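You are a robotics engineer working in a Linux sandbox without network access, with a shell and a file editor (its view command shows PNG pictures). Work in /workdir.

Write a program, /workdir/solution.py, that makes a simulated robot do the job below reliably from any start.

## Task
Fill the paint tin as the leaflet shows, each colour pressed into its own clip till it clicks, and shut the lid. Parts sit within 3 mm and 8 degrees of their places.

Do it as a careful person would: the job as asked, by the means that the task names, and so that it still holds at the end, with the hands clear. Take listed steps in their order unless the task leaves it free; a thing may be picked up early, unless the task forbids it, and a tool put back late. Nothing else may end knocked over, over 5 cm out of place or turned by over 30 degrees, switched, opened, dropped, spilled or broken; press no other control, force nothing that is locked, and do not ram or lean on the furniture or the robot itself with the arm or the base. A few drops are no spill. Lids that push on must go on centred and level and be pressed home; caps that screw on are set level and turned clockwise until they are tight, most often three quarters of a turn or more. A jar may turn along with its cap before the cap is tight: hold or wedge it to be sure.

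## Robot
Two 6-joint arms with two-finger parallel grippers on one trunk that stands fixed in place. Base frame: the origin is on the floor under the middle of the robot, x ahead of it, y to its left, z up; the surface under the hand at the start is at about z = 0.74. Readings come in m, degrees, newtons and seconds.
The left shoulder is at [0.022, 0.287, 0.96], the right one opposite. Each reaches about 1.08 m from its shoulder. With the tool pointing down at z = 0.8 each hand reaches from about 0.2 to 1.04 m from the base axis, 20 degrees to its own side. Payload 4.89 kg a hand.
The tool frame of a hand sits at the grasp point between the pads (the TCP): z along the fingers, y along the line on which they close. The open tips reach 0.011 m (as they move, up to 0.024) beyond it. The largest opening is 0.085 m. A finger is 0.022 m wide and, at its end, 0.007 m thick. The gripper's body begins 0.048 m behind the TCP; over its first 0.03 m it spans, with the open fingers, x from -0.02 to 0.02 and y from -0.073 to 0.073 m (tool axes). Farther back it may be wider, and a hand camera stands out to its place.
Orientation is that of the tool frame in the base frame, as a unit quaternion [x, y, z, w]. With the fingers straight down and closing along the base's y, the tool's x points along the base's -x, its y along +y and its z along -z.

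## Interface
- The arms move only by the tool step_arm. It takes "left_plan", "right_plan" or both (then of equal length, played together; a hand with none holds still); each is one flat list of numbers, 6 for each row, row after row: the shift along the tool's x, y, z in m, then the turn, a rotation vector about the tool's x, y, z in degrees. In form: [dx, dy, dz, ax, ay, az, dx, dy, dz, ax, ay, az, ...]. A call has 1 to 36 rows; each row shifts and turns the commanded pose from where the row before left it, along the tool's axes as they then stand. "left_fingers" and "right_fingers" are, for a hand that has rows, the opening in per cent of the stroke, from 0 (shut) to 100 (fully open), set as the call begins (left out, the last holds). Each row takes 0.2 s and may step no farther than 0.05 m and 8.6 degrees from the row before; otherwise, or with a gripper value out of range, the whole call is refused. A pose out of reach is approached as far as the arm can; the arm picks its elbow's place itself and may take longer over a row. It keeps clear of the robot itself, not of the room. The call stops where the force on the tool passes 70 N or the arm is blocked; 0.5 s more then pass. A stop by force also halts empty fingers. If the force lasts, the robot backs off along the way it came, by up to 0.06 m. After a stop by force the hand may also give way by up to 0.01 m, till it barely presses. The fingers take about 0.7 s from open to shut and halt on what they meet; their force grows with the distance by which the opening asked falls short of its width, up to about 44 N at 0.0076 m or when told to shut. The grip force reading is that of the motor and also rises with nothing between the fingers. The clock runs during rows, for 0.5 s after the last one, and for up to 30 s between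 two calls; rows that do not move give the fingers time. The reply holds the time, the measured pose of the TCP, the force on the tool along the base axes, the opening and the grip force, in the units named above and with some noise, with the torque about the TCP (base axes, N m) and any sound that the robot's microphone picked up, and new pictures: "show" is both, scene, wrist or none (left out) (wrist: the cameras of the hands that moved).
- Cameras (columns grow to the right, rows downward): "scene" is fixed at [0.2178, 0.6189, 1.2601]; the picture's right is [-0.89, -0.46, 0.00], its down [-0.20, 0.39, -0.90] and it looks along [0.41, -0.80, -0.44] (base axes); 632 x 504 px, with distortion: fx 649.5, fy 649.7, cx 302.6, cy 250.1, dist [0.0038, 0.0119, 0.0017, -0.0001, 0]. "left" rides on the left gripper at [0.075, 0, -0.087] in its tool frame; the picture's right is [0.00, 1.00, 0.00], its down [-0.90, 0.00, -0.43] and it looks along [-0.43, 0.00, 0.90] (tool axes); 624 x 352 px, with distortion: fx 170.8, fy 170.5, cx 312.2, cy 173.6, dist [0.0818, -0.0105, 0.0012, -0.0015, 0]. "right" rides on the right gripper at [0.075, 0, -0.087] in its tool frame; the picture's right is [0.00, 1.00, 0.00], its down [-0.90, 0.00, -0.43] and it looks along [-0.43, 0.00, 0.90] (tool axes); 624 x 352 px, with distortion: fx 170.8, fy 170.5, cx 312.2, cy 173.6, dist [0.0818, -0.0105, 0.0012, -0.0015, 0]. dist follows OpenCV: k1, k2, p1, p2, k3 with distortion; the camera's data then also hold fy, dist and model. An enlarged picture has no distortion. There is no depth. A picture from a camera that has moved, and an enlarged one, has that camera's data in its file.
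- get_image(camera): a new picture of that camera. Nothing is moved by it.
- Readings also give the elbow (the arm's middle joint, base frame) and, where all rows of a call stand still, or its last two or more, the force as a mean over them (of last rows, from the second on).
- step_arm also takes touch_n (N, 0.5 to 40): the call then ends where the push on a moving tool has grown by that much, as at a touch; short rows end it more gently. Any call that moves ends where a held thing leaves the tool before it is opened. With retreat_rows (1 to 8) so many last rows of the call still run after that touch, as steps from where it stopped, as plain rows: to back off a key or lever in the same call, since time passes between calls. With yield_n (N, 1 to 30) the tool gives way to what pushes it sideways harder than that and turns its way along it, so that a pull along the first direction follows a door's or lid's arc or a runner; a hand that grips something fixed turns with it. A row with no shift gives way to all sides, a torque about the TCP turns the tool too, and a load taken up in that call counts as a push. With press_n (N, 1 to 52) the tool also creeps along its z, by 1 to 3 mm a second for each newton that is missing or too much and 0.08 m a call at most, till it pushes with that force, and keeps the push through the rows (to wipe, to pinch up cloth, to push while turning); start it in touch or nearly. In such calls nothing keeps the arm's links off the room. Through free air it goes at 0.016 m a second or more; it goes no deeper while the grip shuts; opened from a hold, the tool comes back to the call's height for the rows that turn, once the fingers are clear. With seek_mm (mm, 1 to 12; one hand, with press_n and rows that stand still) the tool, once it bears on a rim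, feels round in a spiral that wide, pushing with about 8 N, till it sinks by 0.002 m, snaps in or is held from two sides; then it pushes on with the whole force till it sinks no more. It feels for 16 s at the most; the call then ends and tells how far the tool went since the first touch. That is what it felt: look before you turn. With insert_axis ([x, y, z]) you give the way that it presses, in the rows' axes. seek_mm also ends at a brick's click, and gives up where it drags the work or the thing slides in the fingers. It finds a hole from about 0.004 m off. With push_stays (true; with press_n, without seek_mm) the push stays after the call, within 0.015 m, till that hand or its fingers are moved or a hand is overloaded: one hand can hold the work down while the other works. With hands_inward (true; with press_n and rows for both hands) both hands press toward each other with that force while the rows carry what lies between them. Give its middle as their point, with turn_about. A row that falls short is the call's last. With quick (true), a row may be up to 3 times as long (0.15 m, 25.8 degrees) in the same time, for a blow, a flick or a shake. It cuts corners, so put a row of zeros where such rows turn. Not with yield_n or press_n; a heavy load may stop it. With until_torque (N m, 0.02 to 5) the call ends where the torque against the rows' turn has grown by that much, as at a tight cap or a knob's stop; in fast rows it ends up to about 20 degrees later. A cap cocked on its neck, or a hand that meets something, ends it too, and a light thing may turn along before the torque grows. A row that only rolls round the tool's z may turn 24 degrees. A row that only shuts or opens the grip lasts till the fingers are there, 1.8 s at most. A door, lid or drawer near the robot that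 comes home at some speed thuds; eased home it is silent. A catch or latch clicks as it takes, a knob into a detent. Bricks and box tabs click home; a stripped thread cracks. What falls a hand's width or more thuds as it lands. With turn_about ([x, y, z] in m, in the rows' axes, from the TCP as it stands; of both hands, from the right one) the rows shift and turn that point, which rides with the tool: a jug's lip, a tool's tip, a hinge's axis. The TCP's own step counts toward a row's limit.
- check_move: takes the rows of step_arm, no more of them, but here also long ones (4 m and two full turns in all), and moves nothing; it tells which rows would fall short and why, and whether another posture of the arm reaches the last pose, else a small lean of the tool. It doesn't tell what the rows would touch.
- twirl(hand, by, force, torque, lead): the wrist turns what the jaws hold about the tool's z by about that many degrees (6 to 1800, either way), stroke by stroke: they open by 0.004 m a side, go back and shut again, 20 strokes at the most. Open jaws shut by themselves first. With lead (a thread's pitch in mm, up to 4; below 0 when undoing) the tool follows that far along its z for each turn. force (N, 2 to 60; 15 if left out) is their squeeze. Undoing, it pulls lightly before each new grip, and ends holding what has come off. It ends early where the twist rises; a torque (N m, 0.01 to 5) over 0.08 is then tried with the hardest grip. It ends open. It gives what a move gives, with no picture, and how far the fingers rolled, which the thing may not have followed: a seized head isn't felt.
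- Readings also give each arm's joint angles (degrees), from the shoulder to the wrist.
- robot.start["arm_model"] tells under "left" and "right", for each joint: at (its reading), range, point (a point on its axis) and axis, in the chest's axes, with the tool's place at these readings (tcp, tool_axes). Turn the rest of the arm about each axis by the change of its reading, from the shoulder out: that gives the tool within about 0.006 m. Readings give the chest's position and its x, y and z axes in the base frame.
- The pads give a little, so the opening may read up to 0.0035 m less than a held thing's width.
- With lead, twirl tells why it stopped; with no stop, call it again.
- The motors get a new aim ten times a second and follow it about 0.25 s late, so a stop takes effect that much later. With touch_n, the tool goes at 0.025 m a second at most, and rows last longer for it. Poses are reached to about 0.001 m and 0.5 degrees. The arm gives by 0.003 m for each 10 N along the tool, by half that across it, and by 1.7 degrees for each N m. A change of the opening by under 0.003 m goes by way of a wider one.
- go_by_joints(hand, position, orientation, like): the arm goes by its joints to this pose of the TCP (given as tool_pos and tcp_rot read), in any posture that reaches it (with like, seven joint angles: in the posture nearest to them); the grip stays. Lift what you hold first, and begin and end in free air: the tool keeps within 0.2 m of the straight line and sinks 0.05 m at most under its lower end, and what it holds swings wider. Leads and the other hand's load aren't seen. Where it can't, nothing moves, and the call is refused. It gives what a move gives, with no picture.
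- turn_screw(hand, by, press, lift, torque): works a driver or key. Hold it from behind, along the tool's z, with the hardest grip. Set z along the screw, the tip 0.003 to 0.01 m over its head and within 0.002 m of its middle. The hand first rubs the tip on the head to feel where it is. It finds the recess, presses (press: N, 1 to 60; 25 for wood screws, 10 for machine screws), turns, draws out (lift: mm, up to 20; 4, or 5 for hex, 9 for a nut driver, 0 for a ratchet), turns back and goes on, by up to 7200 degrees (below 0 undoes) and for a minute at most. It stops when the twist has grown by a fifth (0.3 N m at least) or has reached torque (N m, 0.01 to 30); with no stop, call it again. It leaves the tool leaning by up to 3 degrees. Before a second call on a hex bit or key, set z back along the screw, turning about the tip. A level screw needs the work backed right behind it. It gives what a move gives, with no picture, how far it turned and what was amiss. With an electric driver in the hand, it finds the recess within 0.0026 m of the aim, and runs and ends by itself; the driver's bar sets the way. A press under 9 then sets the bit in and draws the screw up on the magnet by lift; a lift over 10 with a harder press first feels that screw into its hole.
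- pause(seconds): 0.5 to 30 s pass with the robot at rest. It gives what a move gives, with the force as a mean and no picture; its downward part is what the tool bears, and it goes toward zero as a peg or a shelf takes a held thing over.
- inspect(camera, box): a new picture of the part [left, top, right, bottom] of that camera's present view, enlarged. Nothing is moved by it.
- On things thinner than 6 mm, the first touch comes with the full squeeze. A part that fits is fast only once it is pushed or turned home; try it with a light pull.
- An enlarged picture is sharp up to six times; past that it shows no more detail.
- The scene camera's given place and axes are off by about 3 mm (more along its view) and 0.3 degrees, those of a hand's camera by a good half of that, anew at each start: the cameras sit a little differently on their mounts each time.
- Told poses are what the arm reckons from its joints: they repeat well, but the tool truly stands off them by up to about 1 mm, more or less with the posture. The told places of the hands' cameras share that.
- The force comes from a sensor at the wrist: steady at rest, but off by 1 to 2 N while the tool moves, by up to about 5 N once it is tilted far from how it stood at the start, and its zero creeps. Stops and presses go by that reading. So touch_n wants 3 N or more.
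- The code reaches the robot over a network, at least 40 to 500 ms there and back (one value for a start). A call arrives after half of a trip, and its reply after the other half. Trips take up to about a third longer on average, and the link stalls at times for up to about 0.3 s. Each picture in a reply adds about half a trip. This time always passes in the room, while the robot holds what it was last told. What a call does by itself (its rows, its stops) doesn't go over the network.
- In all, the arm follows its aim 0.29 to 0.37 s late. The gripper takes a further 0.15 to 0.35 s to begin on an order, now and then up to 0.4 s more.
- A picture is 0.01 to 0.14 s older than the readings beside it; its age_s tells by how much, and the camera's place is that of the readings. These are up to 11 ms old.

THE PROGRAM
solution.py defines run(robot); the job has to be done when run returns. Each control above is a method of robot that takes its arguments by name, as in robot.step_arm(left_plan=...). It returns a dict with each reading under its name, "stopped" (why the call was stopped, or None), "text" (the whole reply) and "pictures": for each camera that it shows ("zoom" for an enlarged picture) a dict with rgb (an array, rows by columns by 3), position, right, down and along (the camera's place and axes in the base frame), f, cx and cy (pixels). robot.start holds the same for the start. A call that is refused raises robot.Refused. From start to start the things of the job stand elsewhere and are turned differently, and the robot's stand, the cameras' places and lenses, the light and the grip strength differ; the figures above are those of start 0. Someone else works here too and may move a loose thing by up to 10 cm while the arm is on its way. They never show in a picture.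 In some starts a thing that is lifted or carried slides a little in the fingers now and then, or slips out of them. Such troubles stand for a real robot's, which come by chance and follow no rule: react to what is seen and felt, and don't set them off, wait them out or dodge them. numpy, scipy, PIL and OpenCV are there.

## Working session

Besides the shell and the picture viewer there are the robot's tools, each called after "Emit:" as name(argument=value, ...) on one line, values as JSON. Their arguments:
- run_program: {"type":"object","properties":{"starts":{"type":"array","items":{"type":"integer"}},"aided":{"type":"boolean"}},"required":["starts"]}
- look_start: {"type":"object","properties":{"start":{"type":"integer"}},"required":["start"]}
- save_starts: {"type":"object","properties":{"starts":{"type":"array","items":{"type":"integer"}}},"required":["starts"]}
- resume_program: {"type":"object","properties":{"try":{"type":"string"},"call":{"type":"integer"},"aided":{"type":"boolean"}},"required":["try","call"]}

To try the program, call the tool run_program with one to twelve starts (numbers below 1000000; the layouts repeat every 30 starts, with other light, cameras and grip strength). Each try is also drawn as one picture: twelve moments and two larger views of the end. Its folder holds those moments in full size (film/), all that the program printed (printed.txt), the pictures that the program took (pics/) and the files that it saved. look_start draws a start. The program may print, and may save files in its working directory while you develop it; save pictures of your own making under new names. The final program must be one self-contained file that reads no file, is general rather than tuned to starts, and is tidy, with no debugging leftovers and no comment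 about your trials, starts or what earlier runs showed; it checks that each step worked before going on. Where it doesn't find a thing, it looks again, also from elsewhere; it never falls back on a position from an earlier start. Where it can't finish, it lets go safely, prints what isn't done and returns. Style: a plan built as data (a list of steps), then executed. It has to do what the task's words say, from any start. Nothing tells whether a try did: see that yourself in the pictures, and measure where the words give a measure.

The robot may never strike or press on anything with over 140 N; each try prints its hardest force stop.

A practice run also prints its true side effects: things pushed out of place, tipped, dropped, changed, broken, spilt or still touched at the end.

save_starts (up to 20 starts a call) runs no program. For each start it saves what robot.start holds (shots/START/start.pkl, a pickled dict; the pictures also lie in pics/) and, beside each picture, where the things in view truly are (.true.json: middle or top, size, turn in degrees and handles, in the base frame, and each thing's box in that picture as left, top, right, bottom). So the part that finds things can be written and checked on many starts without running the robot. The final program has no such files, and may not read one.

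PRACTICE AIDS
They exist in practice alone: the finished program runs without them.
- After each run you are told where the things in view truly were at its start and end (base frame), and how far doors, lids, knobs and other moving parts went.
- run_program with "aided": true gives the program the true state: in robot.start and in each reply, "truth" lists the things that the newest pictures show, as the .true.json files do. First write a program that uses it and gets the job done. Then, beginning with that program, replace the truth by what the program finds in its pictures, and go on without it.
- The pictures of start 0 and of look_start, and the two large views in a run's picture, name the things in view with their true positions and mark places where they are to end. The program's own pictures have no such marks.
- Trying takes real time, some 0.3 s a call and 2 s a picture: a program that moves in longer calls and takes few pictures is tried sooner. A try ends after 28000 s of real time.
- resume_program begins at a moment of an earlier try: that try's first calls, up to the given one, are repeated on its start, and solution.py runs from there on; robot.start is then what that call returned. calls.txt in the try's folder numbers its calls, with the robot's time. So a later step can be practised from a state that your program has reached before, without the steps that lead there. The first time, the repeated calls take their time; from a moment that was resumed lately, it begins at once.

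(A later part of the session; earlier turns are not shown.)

```bash
cd /workdir; cat src/d_hands.py src/e_bench.py
```

```text
# ---------------------------------------------------------------- hands

FLIP = tilt(about_y=180)  # fingers down, the camera looking toward +x
PLATES = np.array([[0, 0, 1, 11], [1, 0, 0, 0], [0, 1, 0, 0], [0, 0, 0, 1.0]])
STROKE = 85.0
ROLL_LIMIT = 166.0
MAX_ROWS = 36

Posture = namedtuple('Posture', 'spare radius pan roll joints')


class Trouble(Exception):
    """Something did not go as planned."""


def tip_reach(opening):
    """How far the finger tips stand beyond the TCP; they swing on links."""
    return np.sqrt(57.15 ** 2 - (opening / 2 - 4.9) ** 2) - 32.8


def tool_at(tips, opening):
    """The tool's pose from that of the middle between its tips, whose z points back along the fingers."""
    return tips @ FLIP @ pose(z=-tip_reach(opening))


def tip_height(tool, opening):
    """The height of the lowest corner of the finger tips."""
    return tool[2, 3] + tool[2, 2] * tip_reach(opening) - abs(tool[2, :2]) @ [11, opening / 2 + 7.5]


@cache
def gripper_spheres(opening):
    """The gripper with its camera as rows of x, y, z and radius in the tool frame."""
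    tip, pad = tip_reach(opening), opening / 2
    low, knuckle = np.array([pad + 27, tip - 49]), np.array([min(57.5 + 0.3 * pad, 63), -64 - 0.5 * pad])
    finger = [[x, pad + y, tip - z, 1] for x in (-10, -3.5, 3.5, 10) for y in (1, 6.5) for z in (1, 10)]
    finger += [[x, pad + 9, tip - z, 5] for x in (-4, 4) for z in (10, 20, 32)]
    finger += [[x, *(low + t * (knuckle - low)), 7] for x in (-10, 0, 10) for t in np.linspace(0, 1, 6)]
    finger += [[x, 13 + t * (pad - 5.5), -78 + t * (tip + 36), 7] for x in (-14, 14) for t in (0, 0.5, 1)]
    body = [[25 * np.cos(a), 25 * np.sin(a), -108, 14] for a in np.arange(10) * np.pi / 5]
    body += [[0, 0, -135, 40], [0, 0, -175, 44], [0, 0, -242, 60], [82, 0, -98, 21], [55, 0, -113, 9]]
    body += [[-45, y, z, 14] for y in (-9, 9) for z in (-92, -110)]
    return np.vstack([finger, np.multiply(finger, [1, -1, 1, 1]), body])


def finger_outline(opening):
    """The grey plates of the fingers, in PLATES, a frame on their side toward the camera."""
    pad, end = opening / 2, tip_reach(opening) - 3
    rows = [[side * (pad + y), end - z, depth, side, 0, ALWAYS, 0, EITHER] for side in (-1, 1)
            for y, depth in ((0, -22), (1.47, 0), (6.51, 0)) for z in range(5, 32, 2)]
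    rows += [[side * (pad + y), end - z, 0, 0, 1, ALWAYS, 0, change] for side in (-1, 1)
             for y in np.linspace(2.9, 5.1, 6) for z, change in ((0, BRIGHTER), (34.1, EITHER))]
    return np.array(rows)


class Link:
    """Calls the robot, and keeps its latest readings and what it heard."""

    def __init__(self, robot):
        self.robot = robot
        self.readings = dict(robot.start)
        self.heard = Counter()

    def call(self, control, **arguments):
        try:
            reply = getattr(self.robot, control)(**arguments)
        except self.robot.Refused as refusal:
            raise Trouble(f'{control} was refused: {refusal}') from refusal
        self.readings.update(reply)
        for line in reply['text'].splitlines():
            if line.startswith('heard'):
                self.heard.update(line.replace(',', ' ').split())
        return reply


class Hand:
    """One arm with its gripper and camera."""

    def __init__(self, link, name):
        self.link, self.name = link, name
        start = link.robot.start
        self.aim = self.tool = self.earlier = self.told_tool()
        self.wide = View(start['pictures'][name])
        self.camera = inverse(self.tool) @ self.wide.told
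        self.mount = np.eye(4)
        self.calibrated = False
        model = start['arm_model'][name]
        points, across = 1000 * np.array(model['point']), np.array(model['axis'][1])
        in_plane = points - np.outer(points @ across, across)
        along = np.array(model['tool_axes'][2])
        from_wrist = 1000 * np.array(model['tcp']) - points[5]
        self.shoulder = points[0] + 1000 * np.array(start['chest position'])
        self.side_offset = (points[5] - points[0]) @ across
        self.stretch = np.linalg.norm(np.diff(in_plane[[0, 3, 4]], axis=0), axis=1).sum()
        self.tool_length = from_wrist @ along
        self.wrist_link = np.linalg.norm(from_wrist - self.tool_length * along)

    def told_tool(self):
        frame = pose(*1000 * np.array(self.link.readings[self.name + '_tool_pos']))
        frame[:3, :3] = Rotation.from_quat(self.link.readings[self.name + '_tcp_rot']).as_matrix()
        return frame

    @property
    def opening(self):
        return 1000 * self.link.readings[self.name + '_opening']

    def posture(self, tools):
        """For a stack of tool poses: spare reach, the wrist's distance and bearing, its roll and its two joints."""
        tools = np.asarray(tools)
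        wrist = tools[:, :3, 3] - self.tool_length * tools[:, :3, 2]
        x, y, _ = (wrist - self.shoulder).T
        radius = np.hypot(x, y)
        pan = np.arctan2(y, x) - np.arcsin(np.clip(self.side_offset / radius, -1, 1))
        across = np.c_[-np.sin(pan), np.cos(pan), np.zeros(len(pan))]
        ahead = np.cross(tools[:, :3, 2], across)
        ahead /= np.linalg.norm(ahead, axis=1)[:, None]
        second = wrist - self.wrist_link * ahead
        first = second - self.side_offset * across
        roll = np.arctan2(-(ahead * tools[:, :3, 1]).sum(1), -(ahead * tools[:, :3, 0]).sum(1))
        spare = self.stretch - np.linalg.norm(first - self.shoulder, axis=1)
        return Posture(spare, radius, np.degrees(pan), np.degrees(roll), np.stack([first, second], 1))

    def spare_reach(self, tools):
        """The least reach left over at these poses; below zero where one can't be taken."""
        arm = self.posture(tools)
        return min(arm.spare.min() - 3, arm.radius.min() - 293, 10 * (ROLL_LIMIT - abs(arm.roll).max()))

    def clearances(self, tools, spheres, boxes):
        tools = np.array(tools)
        centres = np.einsum('nij,kj->nki', tools[:, :3, :3], spheres[:, :3]) + tools[:, None, :3, 3]
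        centres = np.concatenate([centres, self.posture(tools).joints], axis=1)
        return (box_distances(boxes, centres) - np.r_[spheres[:, 3], 68, 68]).min(1)

    def coordinates(self, tool):
        """Position, yaw and leans of a pose, the yaw unwound as the wrist has to turn."""
        yaw, pitch, bank = Rotation.from_matrix((tool @ FLIP)[:3, :3]).as_euler('ZYX', degrees=True)
        arm = self.posture([tool])
        return np.r_[tool[:3, 3], arm.pan + arm.roll + wrap(yaw - arm.pan - arm.roll), pitch, bank]

    def between(self, first, second, step, turn, eased=False):
        """The poses on the straight way from one pose to another, without the first."""
        start = self.coordinates(first)
        change = self.coordinates(second) - start
        count = max(np.linalg.norm(change[:3]) / step, abs(change[3:]).sum() / turn)
        shares = np.linspace(0, 1, int(count * (np.pi / 2 if eased else 1)) + 2)[1:]
        values = start + ((1 - np.cos(np.pi * shares)) / 2 if eased else shares)[:, None] * change
        tools = np.tile(np.eye(4), (len(values), 1, 1))
        tools[:, :3, :3] = Rotation.from_euler('ZYX', values[:, 3:], degrees=True).as_matrix()
        tools[:, :3, 3] = values[:, :3]
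        return tools @ FLIP

    def move(self, *targets, step=45.0, opening=None, still=0, touch=None, bearing=False):
        """Go through the targets, and return why the arm stopped short, if it did."""
        path = [self.aim]
        for target in targets:
            path.extend(self.between(path[-1], target, step, 8.4, eased=touch is None))
        path.extend([path[-1]] * max(still, 0 if targets else 1))
        for begin in range(0, len(path) - 1, MAX_ROWS):
            piece = path[begin:begin + MAX_ROWS + 1]
            rows = np.array([untwist(inverse(a) @ b) for a, b in zip(piece, piece[1:])])
            rows[:, :3] /= 1000
            arguments = {self.name + '_plan': rows.round(7).ravel().tolist()}
            if opening is not None and begin == 0:
                arguments[self.name + '_fingers'] = float(np.clip(100 * opening / STROKE, 0, 100))
            if touch is not None:
                arguments['touch_n'] = touch
            stopped = self.link.call('step_arm', **arguments)['stopped']
            self.track(piece, stopped, bearing)
            if stopped:
                return stopped
        return None

    def track(self, piece, stopped, bearing):
        """Rows build on the commanded pose, which no reading tells; keep an estimate of it."""
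        self.aim, self.tool = piece[-1], self.told_tool()
        row = np.argmin([np.linalg.norm(tool - self.tool) for tool in piece])
        self.earlier = piece[max(row - 3, 0)]  # the arm runs on by so many rows before it notices a loss
        error = untwist(inverse(self.aim) @ self.tool)
        if stopped or not bearing:
            far_off = stopped or abs(error).max() > 2.5
            self.aim = self.aim @ twist(error * (1.0 if far_off else 0.4))

    def look(self, points):
        """An enlarged picture that holds these points of the room."""
        pixels = self.wide.project(np.asarray(points), self.tool @ self.camera)
        size = self.wide.size
        span = np.clip(pixels.max(0) - pixels.min(0), size / 6, size)
        corner = np.clip((pixels.max(0) + pixels.min(0) - span) / 2, 0, size - span)
        return self.enlarge([*corner, *(corner + span)])

    def overview(self):
        """An enlarged picture of all that lies before the finger tips."""
        (x, y), f = self.wide.middle, self.wide.focal[0]
        return self.enlarge([x - f, max(y - f, 0), x + f, y + 0.12 * f])

    def enlarge(self, box):
        reply = self.link.call('inspect', camera=self.name, box=[int(value) for value in box])
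        view = View(reply['pictures']['zoom'], self.mount)
        self.tool = view.told @ inverse(self.camera)
        return view

    def calibrate(self):
        """Learn how the camera sits on its mount from where it sees the open fingers."""
        view = self.look(apply(self.tool, list(product((-16, 16), (-55, 55), (-32, 18)))))
        outline, plates = finger_outline(self.opening), self.tool @ PLATES
        fits = [fit_outline(view, search_outline(view, plates @ pose(z=depth), outline, 7, 0), outline,
                            (0, 1, 2), reaches=(0.9, 0.6, 0.4)) for depth in (-3, -1.5, 0, 1.5, 3)]
        match = max(fits, key=Match.share)
        tips = match_outline(view, match.frame, outline[outline[:, 7] == BRIGHTER], 0.8, ())
        if match.share() > 0.65 and tips.share(0.5) > 0.7:
            self.mount = inverse(view.told) @ plates @ inverse(match.frame) @ view.frame
            self.calibrated = True

    def finger_boxes(self):
        """What the gripper hides from its own camera."""
        pad, tip = self.opening / 2, tip_reach(self.opening)
        pieces = [(pad + 4.2, tip - 19, (11.5, 4, 20)), (pad + 10, tip - 22, (9, 6, 18)),
                  (pad + 18, tip - 65, (18, 22, 26)), (20, -110, (30, 20, 40))]
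        return [(self.tool @ pose(0, side * y, z), np.array(half)) for y, z, half in pieces for side in (-1, 1)]

    def route(self, goal, spheres, boxes, detours, climb_cost):
        """The cheapest free way to a pose, as a list of poses, by way of any of the detours."""
        nodes = [self.aim, goal] + [node for node in detours if self.spare_reach([node]) > 0]
        room = self.clearances(nodes, spheres, boxes)
        places = np.array([self.coordinates(node) for node in nodes])
        lengths = np.linalg.norm((places[:, None] - places) * [1, 1, 1, 0.7, 2, 2], axis=2)
        heights = places[:, 2] - places[:, 2].min()
        costs = 40 + lengths * (1 + climb_cost * (heights[:, None] + heights) / 200)

        @cache
        def gap(first, second):
            tools = self.between(nodes[first], nodes[second], 9.0, 5.0)
            arm = self.posture(tools)
            if arm.spare.min() < 0 or arm.radius.min() < 220 or abs(arm.roll).max() > ROLL_LIMIT + 5:
                return -np.inf
            least = self.clearances(tools, spheres, boxes).min()
            at_ends = min(room[0] if first == 0 else np.inf, room[1] if second == 1 else np.inf)
            return np.inf if least > at_ends - 1 else least

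        for margin in (8, 4, 1):
            queue, reached = [(0.0, 0.0, [0])], set(np.flatnonzero(room[2:] < margin) + 2)
            while queue:
                _, cost, path = heapq.heappop(queue)
                if path[-1] in reached or (len(path) > 1 and gap(*path[-2:]) < margin):
                    continue
                if path[-1] == 1:
                    return [nodes[index] for index in path[1:]]
                reached.add(path[-1])
                for index in set(range(len(nodes))) - reached:
                    further = cost + costs[path[-1], index]
                    heapq.heappush(queue, (further + lengths[index, 1], further, path + [index]))
        raise Trouble(f'the {self.name} hand finds no free way')


# ---------------------------------------------------------------- what is known, and what follows from it

HOVER = pose(z=-45)  # from a grasp back to where the hand looks at the part
CARRY_HEIGHT = 32.0
GRIP_MARGINS = (10.0, 6.0, 4.0)
LID_HOLDS = [(44, 30), (36, 40), (60, 20)]  # openings with which the fingers straddle the lid, and their leans
SQUEEZE = 12.0
PRESS_OPENING = 8.0
TIGHT = 200.0  # what it adds to a grasp's cost that the fingers may brush against something
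TABLE_BOX = pose(z=TABLE - 100), np.array([2000, 2000, 100])


@dataclass
class Grasp:
    part: Part
    hold: np.ndarray  # the tool in the part's frame
    width: float
    cost: float
    central: bool = False  # whether the fingers are where the seat leaves room for them
    rest: np.ndarray = None  # for a tumbled part: its pose when it is set down on the table's origin
    hand: Hand = None
    margin: float = 0.0
    seat: np.ndarray = None  # where this hold can put the part, in the tin's frame

    @property
    def open(self):
        return self.width + self.margin

    @property
    def shut(self):
        return max(self.width - SQUEEZE, 0) if self.rest is None else 0

    def holds(self):
        return self.shut + 5 < self.hand.opening < self.width + 2.5


def upright_grasps(part, leans=(0,)):
    """The ways to hold a part from above."""
    kind = part.kind
    for lean, (x, z), yaw in product(leans, kind.grips, kind.grip_yaws):
        width, central = 2 * kind.half[0 if yaw % 180 else 1], (x, z) == kind.grips[0]
        tips = pose(x, 0, max(z, 1.5 + 11 * abs(np.sin(np.radians(lean)))), yaw) @ tilt(about_y=lean)
        yield Grasp(part, tool_at(tips, width), width, 3 * abs(lean) + (0 if central else 40 + z), central)


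@cache
def turning_grasps(part, face):
    """The ways to hold a part with that face up; taken aslant and set down aslant the other way, it turns over."""
    kind, middle, grasps = part.kind, pose(z=part.kind.half[2]), []
    body = np.array(list(product(np.linspace(-0.9, 0.9, 9), repeat=3))) * kind.half
    for yaw, lean, roll in product(range(0, 360, 15), range(-75, 76, 15), (0, 90, -90)):
        turn = FACES[face] @ pose(yaw=yaw) @ tilt(about_y=lean)
        radial = kind is DIPPER and abs(turn[2, 1]) < 0.1
        askew = 0 if radial else abs(wrap(yaw, 90))
        if abs(lean + roll) > 45 or (askew and abs(lean) > 15):
            continue
        width = 2 * (kind.half[0] if radial else abs(turn[:3, 1]) @ kind.half)
        rest = tilt(about_y=lean + roll) @ turn.T
        rest = raised(rest, kind.half[abs(rest[2, :3]).argmax()])
        turns_left = 1 - (abs(rest[2, 2]) if kind is PAD else rest[2, 2])
        for back, aside in product((-2, -0.5, 1, 3, 5, 8), (0, -3, 3, -6, 6)):
            tips = turn @ pose(aside, 0, back)
            x, _, z = apply(inverse(tips), body * UP if radial else body).T
            covered, depth = np.mean((abs(x) < 11) & (z > 0)), z[abs(x) < 11].max()
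            cost = (150 * turns_left + rest[2, 3] + 5 * askew + abs(aside) / 3
                    + 100 * max(0.5 - covered, 0) + 18 * max(7.2 - depth, 0))
            if covered > 0.2 and depth > 3 and tip_height(tool_at(rest @ tips, width), width) > 1.2:
                grasps.append(Grasp(part, tool_at(middle @ tips, width), width, cost, rest=rest @ inverse(middle)))
    return grasps


def righting_grasps(part, frame):
    """The ways to hold a part that lies tumbled at a frame, the best first."""
    grasps = []
    for grasp in turning_grasps(part, upper_face(frame)):
        tool = frame @ grasp.hold
        if tool[2, 2] < -0.61 and tip_height(tool, grasp.width) > TABLE + 1:
            grasps.append(replace(grasp, cost=grasp.cost + 0.4 * lean_of(tool)))
    return sorted(grasps, key=lambda grasp: grasp.cost)


def staging(seat):
    """Where a part waits over the tray, far enough forward for the hand to clear the lid."""
    return pose(0, min(10 - seat[1, 3], 0), CARRY_HEIGHT - seat[2, 3]) @ seat


def entry(seat):
    """Where a part passes between its staging and its seat."""
    return pose(0, -4 if seat[1, 3] > 10 else 0, 16) @ seat


def lid_steps(start, end):
    """Along a swing of the lid: its angle, the point (from the hinge) that a finger bears on,
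    whether that is the rear finger (1) or the front one (-1), and how far it reaches past the point."""
    rim, back, lip = (0, -117.5, 0), (0, -117.5, 13), np.array([0, -122.5, 2.8])
    if end > start:
        return [(angle, rim, -1, 11) for angle in (*np.linspace(start - 5, end - 0.5, 20), end - 5)]
    steps = [(angle, back, 1, 12) for angle in np.linspace(start + 5, LID_AJAR, 20)]
    if end > 0:
        return steps + [(LID_AJAR + 5, back, 1, 12)]
    steps += [(angle, lip, -1, 6.3 + angle / 3) for angle in np.linspace(7, 0, 40) ** 2]
    return steps + [(0, lip - [0, out, 0], -1, 6.3) for out in np.linspace(0.4, 5, 12)]


class Bench:
    """Where everything on the table is, as far as it has been seen."""

    def __init__(self, hands):
        self.hands = hands
        self.parts = list_parts()
        self.tin = None
        self.lid_angle = LID_OPEN
        self.room = []
        self.brush_rest = []
        self.known_table = []

    def lid_boxes(self):
        lid = lid_frame(self.tin, self.lid_angle)
        return [(lid @ pose(*middle), np.array(half)) for middle, half in LID_PIECES]

    def tray_boxes(self):
        return [TIN.box(self.tin)] + [(self.tin @ pose(x, 0, 10), np.array([3, 8, 3.5])) for x in BRUSH_HOLDERS]

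    def fixed_boxes(self):
        return self.room + ([] if self.tin is None else self.lid_boxes() + self.tray_boxes())

    def seated_blocks(self):
        return [part for part in self.parts.values() if part.seated and part.kind is BLOCK]

    def clip_tops(self):
        return apply(self.tin, [[x, y, FLOOR] + BLOCK_TOP for x, y in CLIPS])

    def tray(self):
        """The tin as it looks now: the rims of the seated blocks add to its outline."""
        rims = [BLOCK.outline[::3] + np.pad(part.seat[:3, 3], (0, 5)) for part in self.seated_blocks()]
        return replace(TIN, outline=np.vstack([TIN.outline, *rims]), rough=np.vstack([TIN.rough, *rims]))

    def align(self, views):
        """Measure the tray anew in those views that show it, and correct them so that they agree on it."""
        blinds, points = self.room + self.lid_boxes() + self.part_boxes(), apply(self.tin, TIN.outline[:, :3])
        sightings = {view: measure(view, self.tray(), self.tin, blinds, 12, 6)
                     for view in views if view.contains(points).mean() > 0.5}
        frames = {view: sighting.frame for view, sighting in sightings.items() if sighting.good}
        if frames:
            self.tin = self.tin @ twist(np.mean([untwist(inverse(self.tin) @ frame) for frame in frames.values()], 0))
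        for view, frame in frames.items():
            view.frame = self.tin @ inverse(frame) @ view.frame

    def height_in_clip(self, part, views):
        """How far a block stands proud of its seat, by its parallax; endless if it isn't seen in its pocket."""
        seat, blinds, equations = self.tin @ part.seat, self.lid_boxes() + self.part_boxes(without=part), []
        for view in views:
            sighting = measure(view, BLOCK, seat, blinds, 2.5, 3)
            if sighting.good:
                ray = apply(seat, BLOCK_TOP) - view.frame[:3, 3]
                equations.append(np.c_[np.eye(2), -ray[:2] / ray[2], (sighting.frame - seat)[:2, 3]])
        if len(equations) < 2:
            return np.inf
        equations = np.vstack(equations)
        *aside, height = np.linalg.lstsq(equations[:, :3], equations[:, 3], rcond=None)[0]
        return height if np.hypot(*aside) < 1.2 else np.inf

    def place_of(self, part):
        return self.tin @ part.seat if part.seated and self.tin is not None else part.frame

    def part_boxes(self, without=None, kinds=KINDS):
        places = [(part, self.place_of(part)) for part in self.parts.values()
                  if part is not without and part.kind in kinds]
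        return [part.kind.box(frame) for part, frame in places if frame is not None]

    def boxes(self, without=None):
        rest = [] if without is self.parts['brush'] else self.brush_rest
        return self.fixed_boxes() + rest + self.part_boxes(without)

    def off_seat(self, part, frame):
        """How far a pose puts the part's ends from where its seat wants them."""
        seat, ends = self.tin @ part.seat, part.kind.corners(pose(), 0).reshape(2, 4, 3).mean(1)
        if part.kind is DIPPER:
            ends = np.outer([0, 2 * part.kind.half[2]], UP)
        return min(np.linalg.norm(apply(seat @ pose(yaw=turn), ends) - apply(frame, ends), axis=1).max()
                   for turn in part.kind.turns)

    def seat_for(self, grasp):
        """The better way round to seat a part so held, fingers fore and aft of it, and what that costs."""
        options = [(None, 60.0)]
        for turn in grasp.part.kind.turns if grasp.central else ():
            seat = grasp.part.seat @ pose(yaw=turn)
            tool = seat @ grasp.hold
            tools = [self.tin @ tool, self.tin @ staging(seat) @ grasp.hold]
            if (abs(tool[1, 1]) > 0.95 and lean_of(tool) < grasp.part.kind.seat_lean + 1
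                    and grasp.hand.spare_reach(tools) > 0
                    and grasp.hand.clearances(tools, gripper_spheres(grasp.width), self.room).min() > 8):
                camera_outside = abs(tool[0, 3] + 75 * tool[0, 0]) > 100
                options.append((seat, 20.0 * camera_outside + abs(grasp.hand.posture(tools).roll[0]) / 30))
        return min(options, key=lambda option: option[1])

    def workable(self, part, frame, grasps):
        """Of the grasps of a part lying at that frame, those that a hand can reach, in the clear and in sight."""
        boxes = [box for box in self.boxes(without=part)
                 if box_distances([box], frame[:3, 3]) < (500 if max(box[1]) > 90 else 180)]
        for grasp in (replace(grasp, hand=hand, margin=margin, cost=grasp.cost + 8 * (GRIP_MARGINS[0] - margin))
                      for grasp in grasps for hand in self.hands for margin in GRIP_MARGINS):
            tools = [frame @ grasp.hold @ pose(z=back) for back in np.linspace(0, 2 * HOVER[2, 3], 11)]
            if grasp.hand.spare_reach(tools) < 2:
                continue
            room = grasp.hand.clearances(tools[:1], gripper_spheres(grasp.width), boxes)[0]
            if room > -1:
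                room = min(room, *grasp.hand.clearances(tools, gripper_spheres(grasp.open), boxes))
            grasp.cost += 4 * max(10 - room, 0) + 30 * max(3 - room, 0) + TIGHT * (room < 0.8)
            if grasp.rest is None:
                eye = (tools[0] @ HOVER @ grasp.hand.camera)[:3, 3]
                hidden = hidden_from(eye, boxes, apply(frame, part.kind.outline[:, :3])).mean()
                grasp.seat, seat_cost = self.seat_for(grasp)
                grasp.cost += seat_cost + 100 * hidden
                if hidden > 0.3:
                    continue
            if room > -1:
                yield grasp

    def resting_place(self, grasp, near):
        """A free place on the table for a held part, from which it can be taken on."""
        part, hand, boxes = grasp.part, grasp.hand, self.boxes()
        hull = cv2.convexHull(np.float32(self.known_table))
        spots = grid(np.arange(300, 950, 25), np.arange(-550, 300, 25), TABLE).reshape(-1, 3)
        spots = [spot for spot in spots if cv2.pointPolygonTest(hull, tuple(spot[:2]), True) > 10]
        spots.sort(key=lambda spot: np.linalg.norm(spot - near[:3, 3]) + 0.7 * np.linalg.norm(spot - self.tin[:3, 3]))
        spheres = gripper_spheres(grasp.open)
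        spine = [[part.kind.middle_x + share * part.kind.half[0], 0, 5] for share in np.linspace(-1, 1, 5)]
        rest = pose() if grasp.rest is None else grasp.rest

        def handy(frame):
            grasps = righting_grasps(part, frame)[:24] if tumbled(part.kind, frame) else list(upright_grasps(part))
            return any(onward.cost < grasps[0].cost + 45 and onward.hand.spare_reach([frame @ onward.hold]) > 25
                       for onward in self.workable(part, frame, grasps))

        for space, spot, turn in product((42, 27), spots, (0, 45, -45, 90, -90, 180)):
            frame = pose(*spot, yaw_of(near @ inverse(rest)) + turn) @ rest
            tools = [frame @ grasp.hold, frame @ grasp.hold @ HOVER, raised(frame, CARRY_HEIGHT) @ grasp.hold]
            if (box_distances(boxes, apply(frame, spine)).min() > space and hand.spare_reach(tools) > 30
                    and hand.clearances(tools, spheres, self.fixed_boxes()).min() > 25
                    and hand.clearances(tools, spheres, boxes).min() > 8 and handy(frame)):
                return frame
        raise Trouble('there is no free place to set it down')

    def roomy(self, hand, tools, margin):
        """Of poses to look from, those in reach and well clear, also of what may stand in line with the leaflet."""
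        boxes = self.fixed_boxes() + [(frame, half * [1, 5, 1]) for frame, half in self.room]
        return [tool for tool, room in zip(tools, hand.clearances(tools, gripper_spheres(STROKE), boxes))
                if room > margin and hand.spare_reach([tool]) > 5]

    def viewpoints(self, cells):
        """Free poses for an overview: the hand, its pose, and which of the cells it sees from there."""
        blinds, found = [(frame, half + 5) for frame, half in self.fixed_boxes()], []
        tools = [pose(x, y, TABLE + z, yaw) @ FLIP for x, y, z, yaw in product(
            range(400, 950, 75), range(-450, 301, 75), (260, 335), (0, 90, 180, 270))]
        for hand in self.hands:
            for tool in self.roomy(hand, tools, 25):
                camera = tool @ hand.camera
                x, y, depth = apply(inverse(camera), cells).T
                seen = (abs(x) < 0.75 * depth) & (y > -0.85 * depth) & (y < 0.04 * depth)
                seen[seen] = ~hidden_from(camera[:3, 3], blinds, cells[seen])
                found.append((hand, tool, seen))
        return found

    def close_viewpoints(self, hand, points):
        """Four free poses, turned alike and wide apart, from which a hand's camera sees some points."""
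        boxes, centre, options = self.fixed_boxes(), points.mean(0), [(0, [])]
        for yaw in (0, 90, 270, 180):
            tools = self.roomy(hand, [pose(*centre[:2], TABLE + z, yaw) @ pose(x, y) @ FLIP
                                      for z, x, y in product((150, 220), (5, 50, 95), range(-140, 141, 70))], 12)
            if len(tools) < 4:
                continue
            eyes = np.array([(tool @ hand.camera)[:3, 3] for tool in tools])
            hidden = np.array([hidden_from(eye, boxes, points).mean() for eye in eyes])
            slopes = (eyes - centre)[:, :2] / (eyes - centre)[:, 2:]
            fours = np.array(list(combinations(range(len(tools)), 4)))
            spread = np.linalg.norm(slopes[fours][:, None] - slopes[fours][:, :, None], axis=3) ** 0.5
            merits = spread.mean((1, 2)) - hidden[fours].mean(1)
            options.append((merits.max(), [tools[index] for index in fours[merits.argmax()]]))
        return max(options, key=lambda option: round(option[0], 3))[1]

    def pressing_pose(self, point, hands):
        """A hand, and its pose with the lowest edge of its finger tips on a point."""
        for lean, hand, yaw in product((0, 10, -10, 20, -20), hands, (0, 180, 90, 270)):
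            tips = pose(*point, yaw_of(self.tin) + yaw) @ tilt(about_y=lean) @ pose(-11 * np.sign(lean))
            tools = [raised(tool_at(tips, PRESS_OPENING), height) for height in (0, 12, 35)]
            room = hand.clearances(tools[1:], gripper_spheres(PRESS_OPENING), self.room + self.lid_boxes()).min()
            if room > 6 and hand.spare_reach(tools) > 3:
                return hand, tools[0]
        raise Trouble('no hand can press there')

    def lid_way(self, end, hands):
        """A hand, its opening, and the poses by which it leads the lid between its fingers to that angle."""
        for least, (gap, steepest), hand, yaw in product((0, 15, 30), LID_HOLDS, hands, (0, 180)):
            tools = []
            for angle, point, finger, depth in lid_steps(self.lid_angle, end):
                bearing = pose(*apply(HINGE @ tilt(-angle), point)) @ tilt(np.clip(90 - angle, least, steepest))
                tools.append(self.tin @ tool_at(bearing @ pose(0, -finger * gap / 2, -depth, yaw), gap))
            tools = [tools[0] @ HOVER, *tools, tools[-1] @ HOVER]
            if hand.spare_reach(tools) > 10 and hand.clearances(tools, gripper_spheres(gap), self.room).min() > 6:
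                return hand, gap, tools
        raise Trouble('no hand can lead the lid')
```

```bash
cd /workdir; cat src/c_things.py; cat dev/log.py dev/e9.py dev/e8.py dev/s.sh
```

```text
# ---------------------------------------------------------------- the things

TABLE = 740.0
FLOOR = 5.5  # of the tray, over the table
POCKET_DEPTH = 3.5
BLOCK_TOP = 11.8 * UP
LID_OPEN = 112.0
LID_AJAR = 68.0  # its hinge still holds it there
SHUT_HEIGHT = 24.0
HINGE = pose(0, 59.5, 10.5)
LID_PIECES = [((0, 0, 11.5), (94, 58, 1.5)), ((0, -60, 4), (18, 3, 2)),  # middles and half sizes: panel, lip, rims
              *(((x, 0, 6.5), (1.5, 58, 6.5)) for x in (-92.5, 92.5)),
              *(((0, y, 6.5), (94, 1.5, 6.5)) for y in (-56.5, 56.5))]
LEAFLET_LEAN = tilt(about_y=30)
LEAFLET_HALF = np.array([20, 216, 153])

BRUSH_HOLDERS = (-79, -50, 20, 49)
CLIPS = [(-74 + 22.4 * column, y) for y in (33, -33) for column in range(6)]
COLOURS = {  # in the order of the clips; a block's face against its white rim
    'yellow': (0.92, 0.79, 0.23), 'orange': (0.90, 0.49, 0.24), 'red': (0.75, 0.27, 0.27),
    'pink': (0.91, 0.53, 0.68), 'purple': (0.49, 0.34, 0.61), 'blue': (0.28, 0.36, 0.72),
    'teal': (0.27, 0.59, 0.61), 'green': (0.33, 0.56, 0.29), 'tan': (0.86, 0.73, 0.54),
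    'brown': (0.46, 0.32, 0.26), 'grey': (0.56, 0.57, 0.60), 'black': (0.26, 0.25, 0.27),
}


@dataclass(eq=False)
class Kind:
    """A kind of thing, in a frame on its underside with the axes that it has in the tin."""
    half: tuple
    pattern: Pattern
    outline: np.ndarray
    solid: Solid = None
    axle: int = None  # the axis about which it is round
    rough: np.ndarray = None  # more edges, to tell a fit from its look-alikes in the search
    edge_tint: object = None
    middle_x: float = 0.0
    turns: tuple = (0, 180)  # those that leave it the same
    grip_yaws: tuple = (0, 90, 180, 270)
    grips: tuple = ((0, 7),)  # x and z of the finger tips; only the first suits the seat
    lowest: float = -2.5  # the height over its seat to which it is lowered
    seat_lean: float = 10.0  # how far the hand may lean when it seats the part
    level: float = 0.0  # at which it lies over the table at first

    def box(self, frame):
        return frame @ pose(self.middle_x, 0, self.half[2]), np.array(self.half)

    def corners(self, frame, margin):
        middle, half = self.box(frame)
        return apply(middle, np.array(list(product((-1, 1), repeat=3))) * (half + [margin, margin, 0]))


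def pocket_outline(z, counts):
    return np.vstack([*(rectangle(x, y, z, 9.8, 15.3, -1, counts, spacing=7) for x, y in CLIPS),
                      *(rectangle(-18, y, z, 69, 18.1, 1, counts, spacing=7) for y in (33, -33)),
                      rectangle(72, 30, z, 14, 18, -1, counts), rectangle(72, 30, z, 17, 21, 1, counts),
                      circle(72, -30, z, 14.6, -1, counts), rectangle(72, -30, z, 18, 18, 1, counts)])


def brush_outline():
    """About the middle of the red handle, with ferrule and hair toward +x."""
    xs = np.r_[np.arange(-41, 43, 4), np.arange(47, 72, 2)]
    radii = np.interp(xs, [44.4, 60.5, 65, 76], [4.25, 2.9, 3.25, 0.6])
    sides = [[x, 0, 4.5, 0, side, ALWAYS, radius, EITHER] for x, radius in zip(xs, radii) for side in (-1, 1)]
    ends = [[x, y, z, np.sign(x), 0, counts, rounding, BRIGHTER] for y in np.linspace(-1, 1, 6)
            for x, z, counts, rounding in ((44.4, 8.6, ALWAYS, 0), (-43, 7.7, TOP, 1))]
    return np.array(sides + ends, float)


def block_solid():
    """A white pan with a coloured band around it and the paint, darker than its rim, on top."""
    edges, marks = list(box_edges([9.4, 14.9, 5.85])[0]), []
    for (x, y), share in product(((1, 0), (-1, 0), (0, 1), (0, -1)), (-0.6, 0.6)):
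        out, along = np.array([x, y, 0]), np.array([-y, x, 0])
        side = (out + share * along) * [9.5, 15, 0]
        top = side + 5.9 * UP
        edges += [[side + z * UP, along, out, out] for z in (-2.7, 3.7)] + [[top - 1.05 * out, along, UP, UP]]
        marks.append([top - 0.6 * out, top - 3 * out, UP])
    return Solid(np.array(edges), np.zeros(len(edges)), np.array(marks),
                 lambda rim, paint: np.tanh(4 * (WHITENESS(rim) - WHITENESS(paint))) - 0.3, 0.79)


def dipper_solid():
    """Its mouth is shaded unevenly, its underside plain."""
    ring = circle(0, 0, 7.5, 9)[:, :3]
    marks = [[point, other, UP] for point, other in zip(ring, np.roll(ring, 11, 0))]
    return Solid(*cylinder_edges(2, 13.8, 7.3, 16, 2), np.array(marks),
                 lambda one, other: np.tanh(4 * abs(WHITENESS(one) - WHITENESS(other))) - 0.3, 0.77)


def brush_solid():
    """The red handle; the ferrule is yellower than what lies behind the other end."""
    marks = [[[x, 0, 0], [-x, 0, 0], UP] for x in range(48, 59, 2)]
    return Solid(*cylinder_edges(0, 4.25, 44, 6, 10), np.array(marks),
                 lambda ferrule, ground: SPONGE_TINT(ferrule) - SPONGE_TINT(ground), 0.66, REDNESS, (-1, -1, 1))


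WHITENESS, REDNESS = balance(0, 0.3, 0.7), balance(1, -1, 0)
SPONGE_TINT, PAPER_TINT = balance(0, 1, -1), balance(-0.6, 0, 1)
TIN = Kind((94, 58, 5), Pattern(10, balance(0, 0, 1), strips(91, 55, (-4, 4), 8, 5), 2.0, range(0, 180, 3), 0.08),
           pocket_outline(FLOOR + POCKET_DEPTH, TOP), turns=(0,),
           rough=np.vstack([pocket_outline(FLOOR + POCKET_DEPTH, ALWAYS), pocket_outline(FLOOR, FOOT),
                            rectangle(0, 0, 10, 94, 58, spacing=3),
                            rectangle(0, 0, 10, 91, 55, side=-1, change=BRIGHTER, spacing=3)]))
BLOCK = Kind((9.5, 15, 5.85),
             Pattern(11.8, WHITENESS, strips(8.9, 14.4, (0, -2.4), 0, 2) + strips(8.9, 14.4, (0, 2.4), 0, 2),
                     0.8, range(0, 180, 6), 0.07),
             rectangle(0, 0, 11.8, 8.45, 13.95, counts=ALWAYS, change=BRIGHTER, spacing=1.5), block_solid())
PAD = Kind((13, 17, 7), Pattern(13.5, yellowness, strips(12.5, 16.5, (-2, 2), 2, 3), 1.0, range(0, 180, 6), 0.12),
           np.vstack([rectangle(0, 0, z, 11.4, 15.4, counts=counts, rounding=1.5, change=DARKER, spacing=2)
                      for z, counts in ((12.5, TOP), (1.5, FOOT))]),
           Solid(*box_edges([12.6, 16.6, 6.6]), np.array([[UP] * 3]), lambda *_: np.ones(1), 0.5, SPONGE_TINT),
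           edge_tint=SPONGE_TINT)
DIPPER = Kind((14, 14, 7.5), Pattern(12, balance(-1, 0, 1), strips(14, 14, (-4, 8), 4, 7), 1.5, range(0, 90, 45), 0.08),
              np.vstack([circle(0, 0, 15, radius, counts=ALWAYS) for radius in (12.8, 14)]), dipper_solid(), 2,
              turns=tuple(range(0, 360, 30)), grip_yaws=tuple(range(0, 360, 30)))
BRUSH = Kind((60, 4.5, 4.5),
             Pattern(4.5, REDNESS,
                     [[(x, 0, 20, 5), (x, y, 20, 3)] for x in (-33, -11, 11, 33) for y in (-9, 9)]
                     + [[(39 * end, 0, 10, 5), (50 * end, 0, 10, 5)] for end in (-1, 1)], 1.5, range(0, 180, 3), 0.12),
             brush_outline(), brush_solid(), 0, middle_x=16, turns=(0,), grip_yaws=(0, 180),
             grips=tuple(product((10, -10, 30, -30), (2.5, 3.8))),
             lowest=2.8, seat_lean=20.0, level=9.9)
KINDS = (BLOCK, BRUSH, PAD, DIPPER)  # the most distinctive first


@dataclass(eq=False)
class Part:
    name: str
    kind: Kind
    seat: np.ndarray  # in the tin's frame
    frame: np.ndarray = None  # where it lies loose, if that is known
    last_seen: np.ndarray = None
    seated: bool = False
    misses: tuple = ()  # the poses of the tool in which taking it has failed

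    def lose(self, near):
        self.frame, self.seated, self.last_seen = None, False, near[:3, 3]


def list_parts():
    parts = [Part(name, BLOCK, pose(x, y, FLOOR)) for name, (x, y) in zip(COLOURS, CLIPS)]
    parts += [Part('dipper', DIPPER, pose(72, -30, FLOOR)), Part('pad', PAD, pose(72, 30, FLOOR)),
              Part('brush', BRUSH, pose(-31, 0, FLOOR + 1.8))]
    return {part.name: part for part in parts}


def lid_frame(tin, angle):
    """Under the middle of the lid, with the tin's axes when the lid is shut."""
    return tin @ HINGE @ tilt(-angle) @ pose(y=-HINGE[1, 3])


@dataclass
class Sighting:
    frame: np.ndarray
    shares: list  # of the edges across x, and across y, that were found where they belong
    clarity: float

    @property
    def clear(self):
        """Enough to tell a thing from others."""
        return self.good and sum(self.shares) > 1.44

    @property
    def good(self):
        return min(self.shares) > 0.55

    @property
    def fair(self):
        """Enough to confirm that a thing is where it was expected."""
        return min(self.shares) > 0.45 and max(self.shares) > 0.55


def measure(view, kind, guess, boxes, reach=5.0, turn=8.0, free=FLAT):
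    """Fit a thing's outline near a guess of its pose."""
    if kind is DIPPER:
        turn, free = 0, free[:-1]
    if kind.edge_tint:
        view = view.tinted(kind.edge_tint)
    rough = kind.outline if kind.rough is None else kind.rough
    guess = search_outline(view, guess, rough, reach, turn, boxes)
    guess = search_outline(view, guess, rough, min(reach, 4), turn / 3, boxes)
    frame = fit_outline(view, guess, kind.outline, free, boxes).frame
    across = [kind.outline[abs(kind.outline[:, column]) > 0.7] for column in (3, 4)]
    matches = [match_outline(view, frame, edges, 0.6, boxes) for edges in across]
    clarity = sum(np.minimum(match.strengths, 4).sum() for match in matches) / (1 + sum(m.sought for m in matches))
    return Sighting(frame, [match.share(0.45) for match in matches], clarity)


def measure_either_way(view, kind, guess, boxes, reach=6.0):
    """The same, for a guess that may be the wrong way round."""
    ways = (0,) if 180 in kind.turns else (0, 180)
    sightings = [measure(view, kind, guess @ pose(yaw=way), boxes, reach) for way in ways]
    return max(sightings, key=lambda sighting: sighting.clarity)


def locate_leaflet(views, near, boxes):
    """The middle of the leaflet's foot, by where its paper borders on the table and on its two lowest pictures."""
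    pairs = [[(y, 8), (y, -8)] for y in range(-200, 201, 25)]
    pairs += [[(side * paper, z), (side * other, z)] for side in (-1, 1) for z in (28, 48, 68)
              for paper, other in ((204, 220), (168, 140), (36, 64))]
    points = apply(LEAFLET_LEAN, np.pad(pairs, ((0, 0), (0, 0), (1, 0))))
    for step, reach_x, reach_y, turn, slack in ((12, 216, 360, 12, 0), (3, 12, 12, 4, 0.03)):
        frames = np.array([pose(x, y) @ near @ pose(yaw=yaw) for x, y, yaw in product(
            range(-reach_x, reach_x + 1, step), range(-reach_y, reach_y + 1, step), range(-turn, turn + 1, step // 3))])
        places = np.einsum('nij,klj->nkli', frames[:, :3, :3], points) + frames[:, None, None, :3, 3]
        votes = 0
        for view in views:
            tints = PAPER_TINT(view.sample(places))
            shown = view.contains(places).all(2) & ~view.hides(boxes, places[:, :, 1])
            votes = votes + shown * np.tanh(8 * (tints[..., 0] - tints[..., 1] - 0.15))
        scores = np.clip(votes, -1, 1).mean(1)
        best = frames[scores >= scores.max() - slack]
        near = pose(*best[:, :3, 3].mean(0), np.mean([yaw_of(frame) for frame in best]))
    return near, scores.max()


def fallen_guesses(kind, centre, radius, boxes, count=250000):
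    """Random turns of a part, mostly nearly on a face, and places of its middle where it rests on the boxes."""
    random = np.random.default_rng(0)
    faces = Rotation.from_rotvec([[0, 0, 0], [0, 0, 0], [0, 90, 0], [90, 0, 0]], degrees=True)
    faces = faces[random.integers(1 if kind is BRUSH else 4, size=count)]
    leans = random.normal(size=(count, 3)) * random.choice([0, 2, 7], (count, 1)) / max(kind.half)
    turns = Rotation.from_rotvec(np.outer(random.uniform(0, 2 * np.pi, count), UP)) * Rotation.from_rotvec(leans) * faces
    turns, places = turns.as_matrix(), centre + random.uniform(-radius, radius, (count, 3))
    line = np.arange(-radius - 80, radius + 81)
    cells = grid(centre[0] + line, centre[1] + line, TABLE)
    heights = np.max([z * (box_distances(boxes, cells + z * UP) < 0) for z in range(26)], axis=0)
    points = places[:, None] * [1, 1, 0] + kind.solid.edges[:36:2, 0] @ turns.transpose(0, 2, 1)
    column, row = np.rint(points[..., :2] - cells[0, 0, :2]).astype(int).transpose(2, 0, 1)
    places[:, 2] = (TABLE + heights[row, column] - points[..., 2]).max(1) + random.uniform(-3, 1, count)
    return turns, places


def locate_fallen(views, kind, centre, radius, ground, neighbours):
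    """The pose of a part that lies any way up near a centre, and how clearly it shows."""
    def doubt(turns, places):
        """Without end for what cannot be; some for a pose that may borrow a neighbour's edges."""
        lowest = places[:, 2] + (turns[:, 2] @ solid.edges[:, 0].T).min(1)
        gap = box_distances(neighbours, places) - kind.half[2]
        return np.where((lowest > TABLE - 1.5) & (lowest < TABLE + 23) & (gap > -2), 0.08 * (gap < 0), np.inf)

    solid, found = kind.solid, []
    turns, places = fallen_guesses(kind, centre, radius, ground + neighbours)
    kept = doubt(turns, places) < np.inf
    rough, _ = improve_guesses(views, solid, turns[kept], places[kept], doubt,
                               [(1.6, 3000, 25), (1.0, 500, 60), (0.6, 100, 80)])
    for way in ((1, 1, 1), solid.other_way):
        turns, places = np.tile(rough[:3, :3] * way, (20, 1, 1)), np.tile(rough[:3, 3], (20, 1))
        middle, score = improve_guesses(views, solid, turns, places, doubt, [(0.6, 20, 60), (0.3, 10, 100)])
        if kind.axle is not None:
            spins = [middle @ twist(np.r_[0, 0, 0, angle * np.eye(3)[kind.axle]]) for angle in range(0, 360, 2)]
            middle = max(spins, key=lambda spun: spun[2, 2 - kind.axle])
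        evidence = np.mean([mark_score(view, solid, middle) for view in views])
        found.append((score + 0.5 * evidence, middle @ pose(z=-kind.half[2]), score))
    return max(found, key=lambda entry: entry[0])[1:]


def upper_face(frame):
    return np.argmax([(frame @ face)[2, 2] for face in FACES])


def settled(kind, frame):
    """A roughly measured pose, levelled if it is nearly level, and put on the table if it is nearly there."""
    to_face = pose(z=kind.half[2]) @ FACES[upper_face(frame)]
    lying, on_table = frame @ to_face, TABLE + abs(to_face[:3, 2]) @ kind.half
    if lean_of(lying) > 220 / max(kind.half):
        return frame
    x, y, z = lying[:3, 3]
    return pose(x, y, on_table if abs(z - on_table) < 2.5 else z, yaw_of(lying)) @ inverse(to_face)


def tumbled(kind, frame):
    """Whether a part that lies so has to be stood on the table before it can be taken to its seat."""
    return kind is not BRUSH and (frame[2, 2] < 0.9999 or abs(frame[2, 3] - TABLE) > 0.1)


def face_colour(view, frame, boxes):
    """A block's colour against the rim beside it, so that light and shade cancel."""
    normals = np.pad(BLOCK.outline[:, 3:5], ((0, 0), (0, 1)))
    face, rim = (apply(frame, BLOCK.outline[:, :3] + out * normals) for out in (-1.8, 0.5))
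    shown = ~view.hides(boxes, rim)
    return np.median((view.sample(face) / np.maximum(view.sample(rim), 1))[shown], axis=0)


def colour_name(colour):
    """The likeliest of the leaflet's colours, given that glare pales a face and shade darkens it."""
    def distance(name):
        known = np.array(COLOURS[name])
        spread = np.vstack([0.025 * np.eye(3), 0.07 * (1 - known), 0.05 * known])
        return (colour - known) @ np.linalg.solve(spread.T @ spread, colour - known)

    return min(COLOURS, key=distance)


# ---- development logging (not part of the final program)
import time as _time, functools as _ft, pickle as _pk, traceback as _tb
np.set_printoptions(precision=2,suppress=True,linewidth=200)
_S={'n':0,'t':0,'pic':0}
_F=[None]
def _log(*a):
    if _F[0] is None: _F[0]=open('log.txt','w')
    print('%4d %6.1f'%(_S['n'],_S['t']),*a,file=_F[0],flush=True)
def _p(f): return None if f is None else np.r_[f[:3,3],yaw_of(f),lean_of(f)]
_call=Link.call
def _c(self,control,**kw):
    r=_call(self,control,**kw); _S['n']+=1; _S['t']=r.get('time',_S['t'])
    h=[l for l in r['text'].splitlines() if l.startswith('heard')]
    if r.get('stopped') or h:
        n='right' if 'right_plan' in kw else 'left'
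        _log('   ',control,'stopped:',str(r.get('stopped')).replace('the force on the tool changed by as much','TOUCH').replace('stopped in row','')[:110],h,np.array(r.get(n+'_tool_pos'))*1000,r.get(n+'_force'),r.get(n+'_opening'))
    return r
Link.call=_c
_enl=Hand.enlarge
def _e(self,box):
    v=_enl(self,box); v.n=_S['n']; pic=dict(self.link.readings['pictures']['zoom'])
    pic['rgb']=cv2.imencode('.png',pic['rgb'])[1]
    _pk.dump(dict(pic=pic,mount=self.mount,tool=self.tool,opening=self.opening),open('p%04d.pkl'%v.n,'wb')); return v
Hand.enlarge=_e
_KN=lambda k:{id(BLOCK):'block',id(PAD):'pad',id(DIPPER):'dipper',id(BRUSH):'brush',id(TIN):'tin'}.get(id(k),'tin')
_meas=measure
def measure(view,kind,guess,boxes,*a,**k):
    m=_meas(view,kind,guess,boxes,*a,**k)
    if _S.get('quiet'): return m
    who=(["?"]+[f.name for f in _tb.extract_stack()[:-1] if hasattr(Job,f.name)])[-1]
    with open('meas.pkl','ab') as f: _pk.dump(dict(n=view.n,kind=_KN(kind),guess=guess,boxes=boxes,a=a,k=k,frame=m.frame,share=min(m.shares),who=who),f)
    _log('    measure',who,_KN(kind),'q',np.array(m.shares),_p(m.frame),'d',untwist(inverse(guess)@m.frame))
    if who=='check_hold': _log('       free',untwist(inverse(guess)@_meas(view,kind,m.frame,boxes,1,1,FREE).frame),'level',untwist(inverse(guess)@_meas(view,kind,m.frame,boxes,1,1,LEVEL).frame)[:3])
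    return m
_lf=locate_fallen
def locate_fallen(views,kind,*a):
    f,s=_lf(views,kind,*a); _log('    fallen',[v.n for v in views],'score %.2f'%s,kind.box(f)[0][:3,3],'tilt %.0f'%np.degrees(np.arccos(f[2,2])))
    _pk.dump(([v.n for v in views],_KN(kind),a,f,s),open('f%04d.pkl'%_S['n'],'wb')); return f,s
_hc=Bench.height_in_clip
def _h(self,part,views):
    _S['quiet']=1; r=_hc(self,part,views); _S['quiet']=0; _log('    height',part.name,'%.2f'%r); return r
Bench.height_in_clip=_h
_fc=face_colour
def face_colour(view,frame,*a):
    c=_fc(view,frame,*a); _log('    colour',c,colour_name(c),frame[:2,3]); return c
_cal=Hand.calibrate
def _cl(self):
    _cal(self); _log('calibrate',self.name,self.calibrated,untwist(self.camera@self.mount@inverse(self.camera))[:3])
Hand.calibrate=_cl
def _wrap(name):
    f=getattr(Job,name)
    @_ft.wraps(f)
    def g(self,*a,**k):
        d=[(x.part.name,x.hand.name,x.width,'lean %.0f'%lean_of(x.part.frame@x.hold),x.seat is not None,round(x.cost),None if x.rest is None else 'rest %.0f'%x.rest[2,2]) if isinstance(x,Grasp) else x.name if isinstance(x,Part) else x for x in a if isinstance(x,(str,int,float,Grasp,Part))]
        _log(name,*d,'cpu %.0f'%_time.process_time())
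        try: r=f(self,*a,**k)
        except Trouble as e:
            if not getattr(e,'seen',0): _log('TROUBLE',name,e); e.seen=1
            raise
        if name=='calibrate': _log('  mount',untwist(self.hand.mount),_p(self.bench.tin))
        if name=='map_room': _log('  room',[(f[:3,3],h) for f,h in self.bench.room])
        if name=='press': _log('  lid' if a[1]==5 else '  pressed',r+24*(a[1]==5))
        if name=='lid_height': _log('  lid',r)
        if name=='pick': _log('  opening',self.hand.opening)
        if name=='press_home' and self.held: _log('  home',r,untwist(inverse(a[0])@self.hand.tool@inverse(self.held.hold)))
        return r
    setattr(Job,name,g)
for _n in 'find_tin map_room calibrate search pick set_down insert press_home fit swing_lid shut_lid park press secure_clips recover lid_height review look_closely find_again'.split():
    if hasattr(Job,_n): _wrap(_n)
PLAN=[(a,getattr(Job,b.__name__),c) for a,b,c in PLAN]


# ---- development only: deliberate drops close over the seat, to exercise the recovery
_ph=Job.press_home; _dropped=set(); _rng=[None]
def _ph2(self,frame):
    g=self.held; h=self.hand; b=self.bench
    if _rng[0] is None: _rng[0]=np.random.default_rng(int(abs(b.tin[0,3]*100)))
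    rng=_rng[0]
    if g.part.name not in _dropped:
        _dropped.add(g.part.name)
        if rng.random()<(0.4 if g.part.kind is BLOCK else 0.6):
            u=rng.uniform(-0.7,1); e=b.tin@entry(g.seat); o=b.tin@staging(g.seat) if u>0 else raised(frame,5)
            t=pose(*(abs(u)*(o-e)[:3,3]))@e@pose(*rng.normal(size=2)*0.7)@g.hold
            self.go(t,step=8); h.move(opening=g.width+4.5,still=3); _log('DROP',g.part.name,round(u,2))
            raise Trouble('test drop')
    return _ph(self,frame)
Job.press_home=_ph2
_lc=Job.look_closely
def _lc2(self,part,centre):
    _lc(self,part,centre)
    T=self.link.call('get_image',camera=self.hand.name).get('truth') or []
    c=[t for t in T if t['name']==dict(pad='dabbing pad',dipper='water dipper',brush='travel brush').get(part.name,'watercolour block')]
    if c and part.frame is not None:
        m=part.kind.box(part.frame)[0][:3,3]; t=min(c,key=lambda t:np.linalg.norm(np.array(t['centre'])*1000-m))
        _log('   TRUTH err',m-1000*np.array(t['centre']),'tilt',t.get('tilt'),'in tin',apply(inverse(self.bench.tin),m).round(),'seated',part.seated)
Job.look_closely=_lc2


# ---- development only: deliberate drops to exercise the recovery
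_travel=Job.travel; _dropped=set(); _rng=[None]
def _tr(self,goal,opening=None):
    g=self.held; h=self.hand; b=self.bench
    if g and g.rest is None and g.part.name not in _dropped:
        _dropped.add(g.part.name)
        if _rng[0] is None: _rng[0]=np.random.default_rng(int(abs(b.tin[0,3]*100)))
        rng=_rng[0]
        if rng.random()<(0.4 if g.part.kind is BLOCK else 0.7):
            for _ in range(200):
                t=pose(*rng.uniform(-70,70,2))@goal@pose(yaw=rng.uniform(-40,40))@tilt(0,rng.uniform(-35,35))
                if h.spare_reach([t])>5 and h.clearances([t],gripper_spheres(45),b.boxes())[0]>8: break
            _travel(self,t); h.move(opening=g.width+12,still=3); _log('DROP',g.part.name)
            raise Trouble('test drop')
    return _travel(self,goal,opening)
Job.travel=_tr
_lc=Job.look_closely
def _lc2(self,part,centre):
    _lc(self,part,centre)
    T=self.link.call('get_image',camera=self.hand.name).get('truth') or []
    c=[t for t in T if t['name']==dict(pad='dabbing pad',dipper='water dipper',brush='travel brush').get(part.name,'watercolour block')]
    if c and part.frame is not None:
        m=part.kind.box(part.frame)[0][:3,3]; t=min(c,key=lambda t:np.linalg.norm(np.array(t['centre'])*1000-m))
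        _log('   TRUTH err',m-1000*np.array(t['centre']),'tilt',t.get('tilt'),'in tin',apply(inverse(self.bench.tin),m).round(),'seated',part.seated)
Job.look_closely=_lc2
#!/bin/bash
# summary of unusual events
for d in /workdir/runs/$1*; do echo "== $(basename $d) miss $(grep -c 'home False' $d/log.txt) $(grep -o 'heard: [a-z, ]*' $d/log.txt | sed 's/heard://' | tr -d , | tr ' ' '\n' | grep . | sort | uniq -c | tr -s ' \n' ' ') $(grep ' lid [0-9]' $d/log.txt | awk '{printf "lid %.1f ",$4}') $(grep calibrate $d/log.txt | cut -c24- | tr '\n' ' ')"
[ -n "$2" ] && grep -E "DROP|TROUBLE|fallen|TRUTH|rest |False, |search|pop|thud" $d/log.txt | grep -v "test drop" | sed -E 's/ +/ /g; s/^ ?([0-9]+) [0-9.]+/\1/; s/fallen \[[^]]*\]/fallen/; s/step_arm stopped: //; s/ cpu [0-9]+//' | tr -d "'" | cut -c1-110; done; true
```

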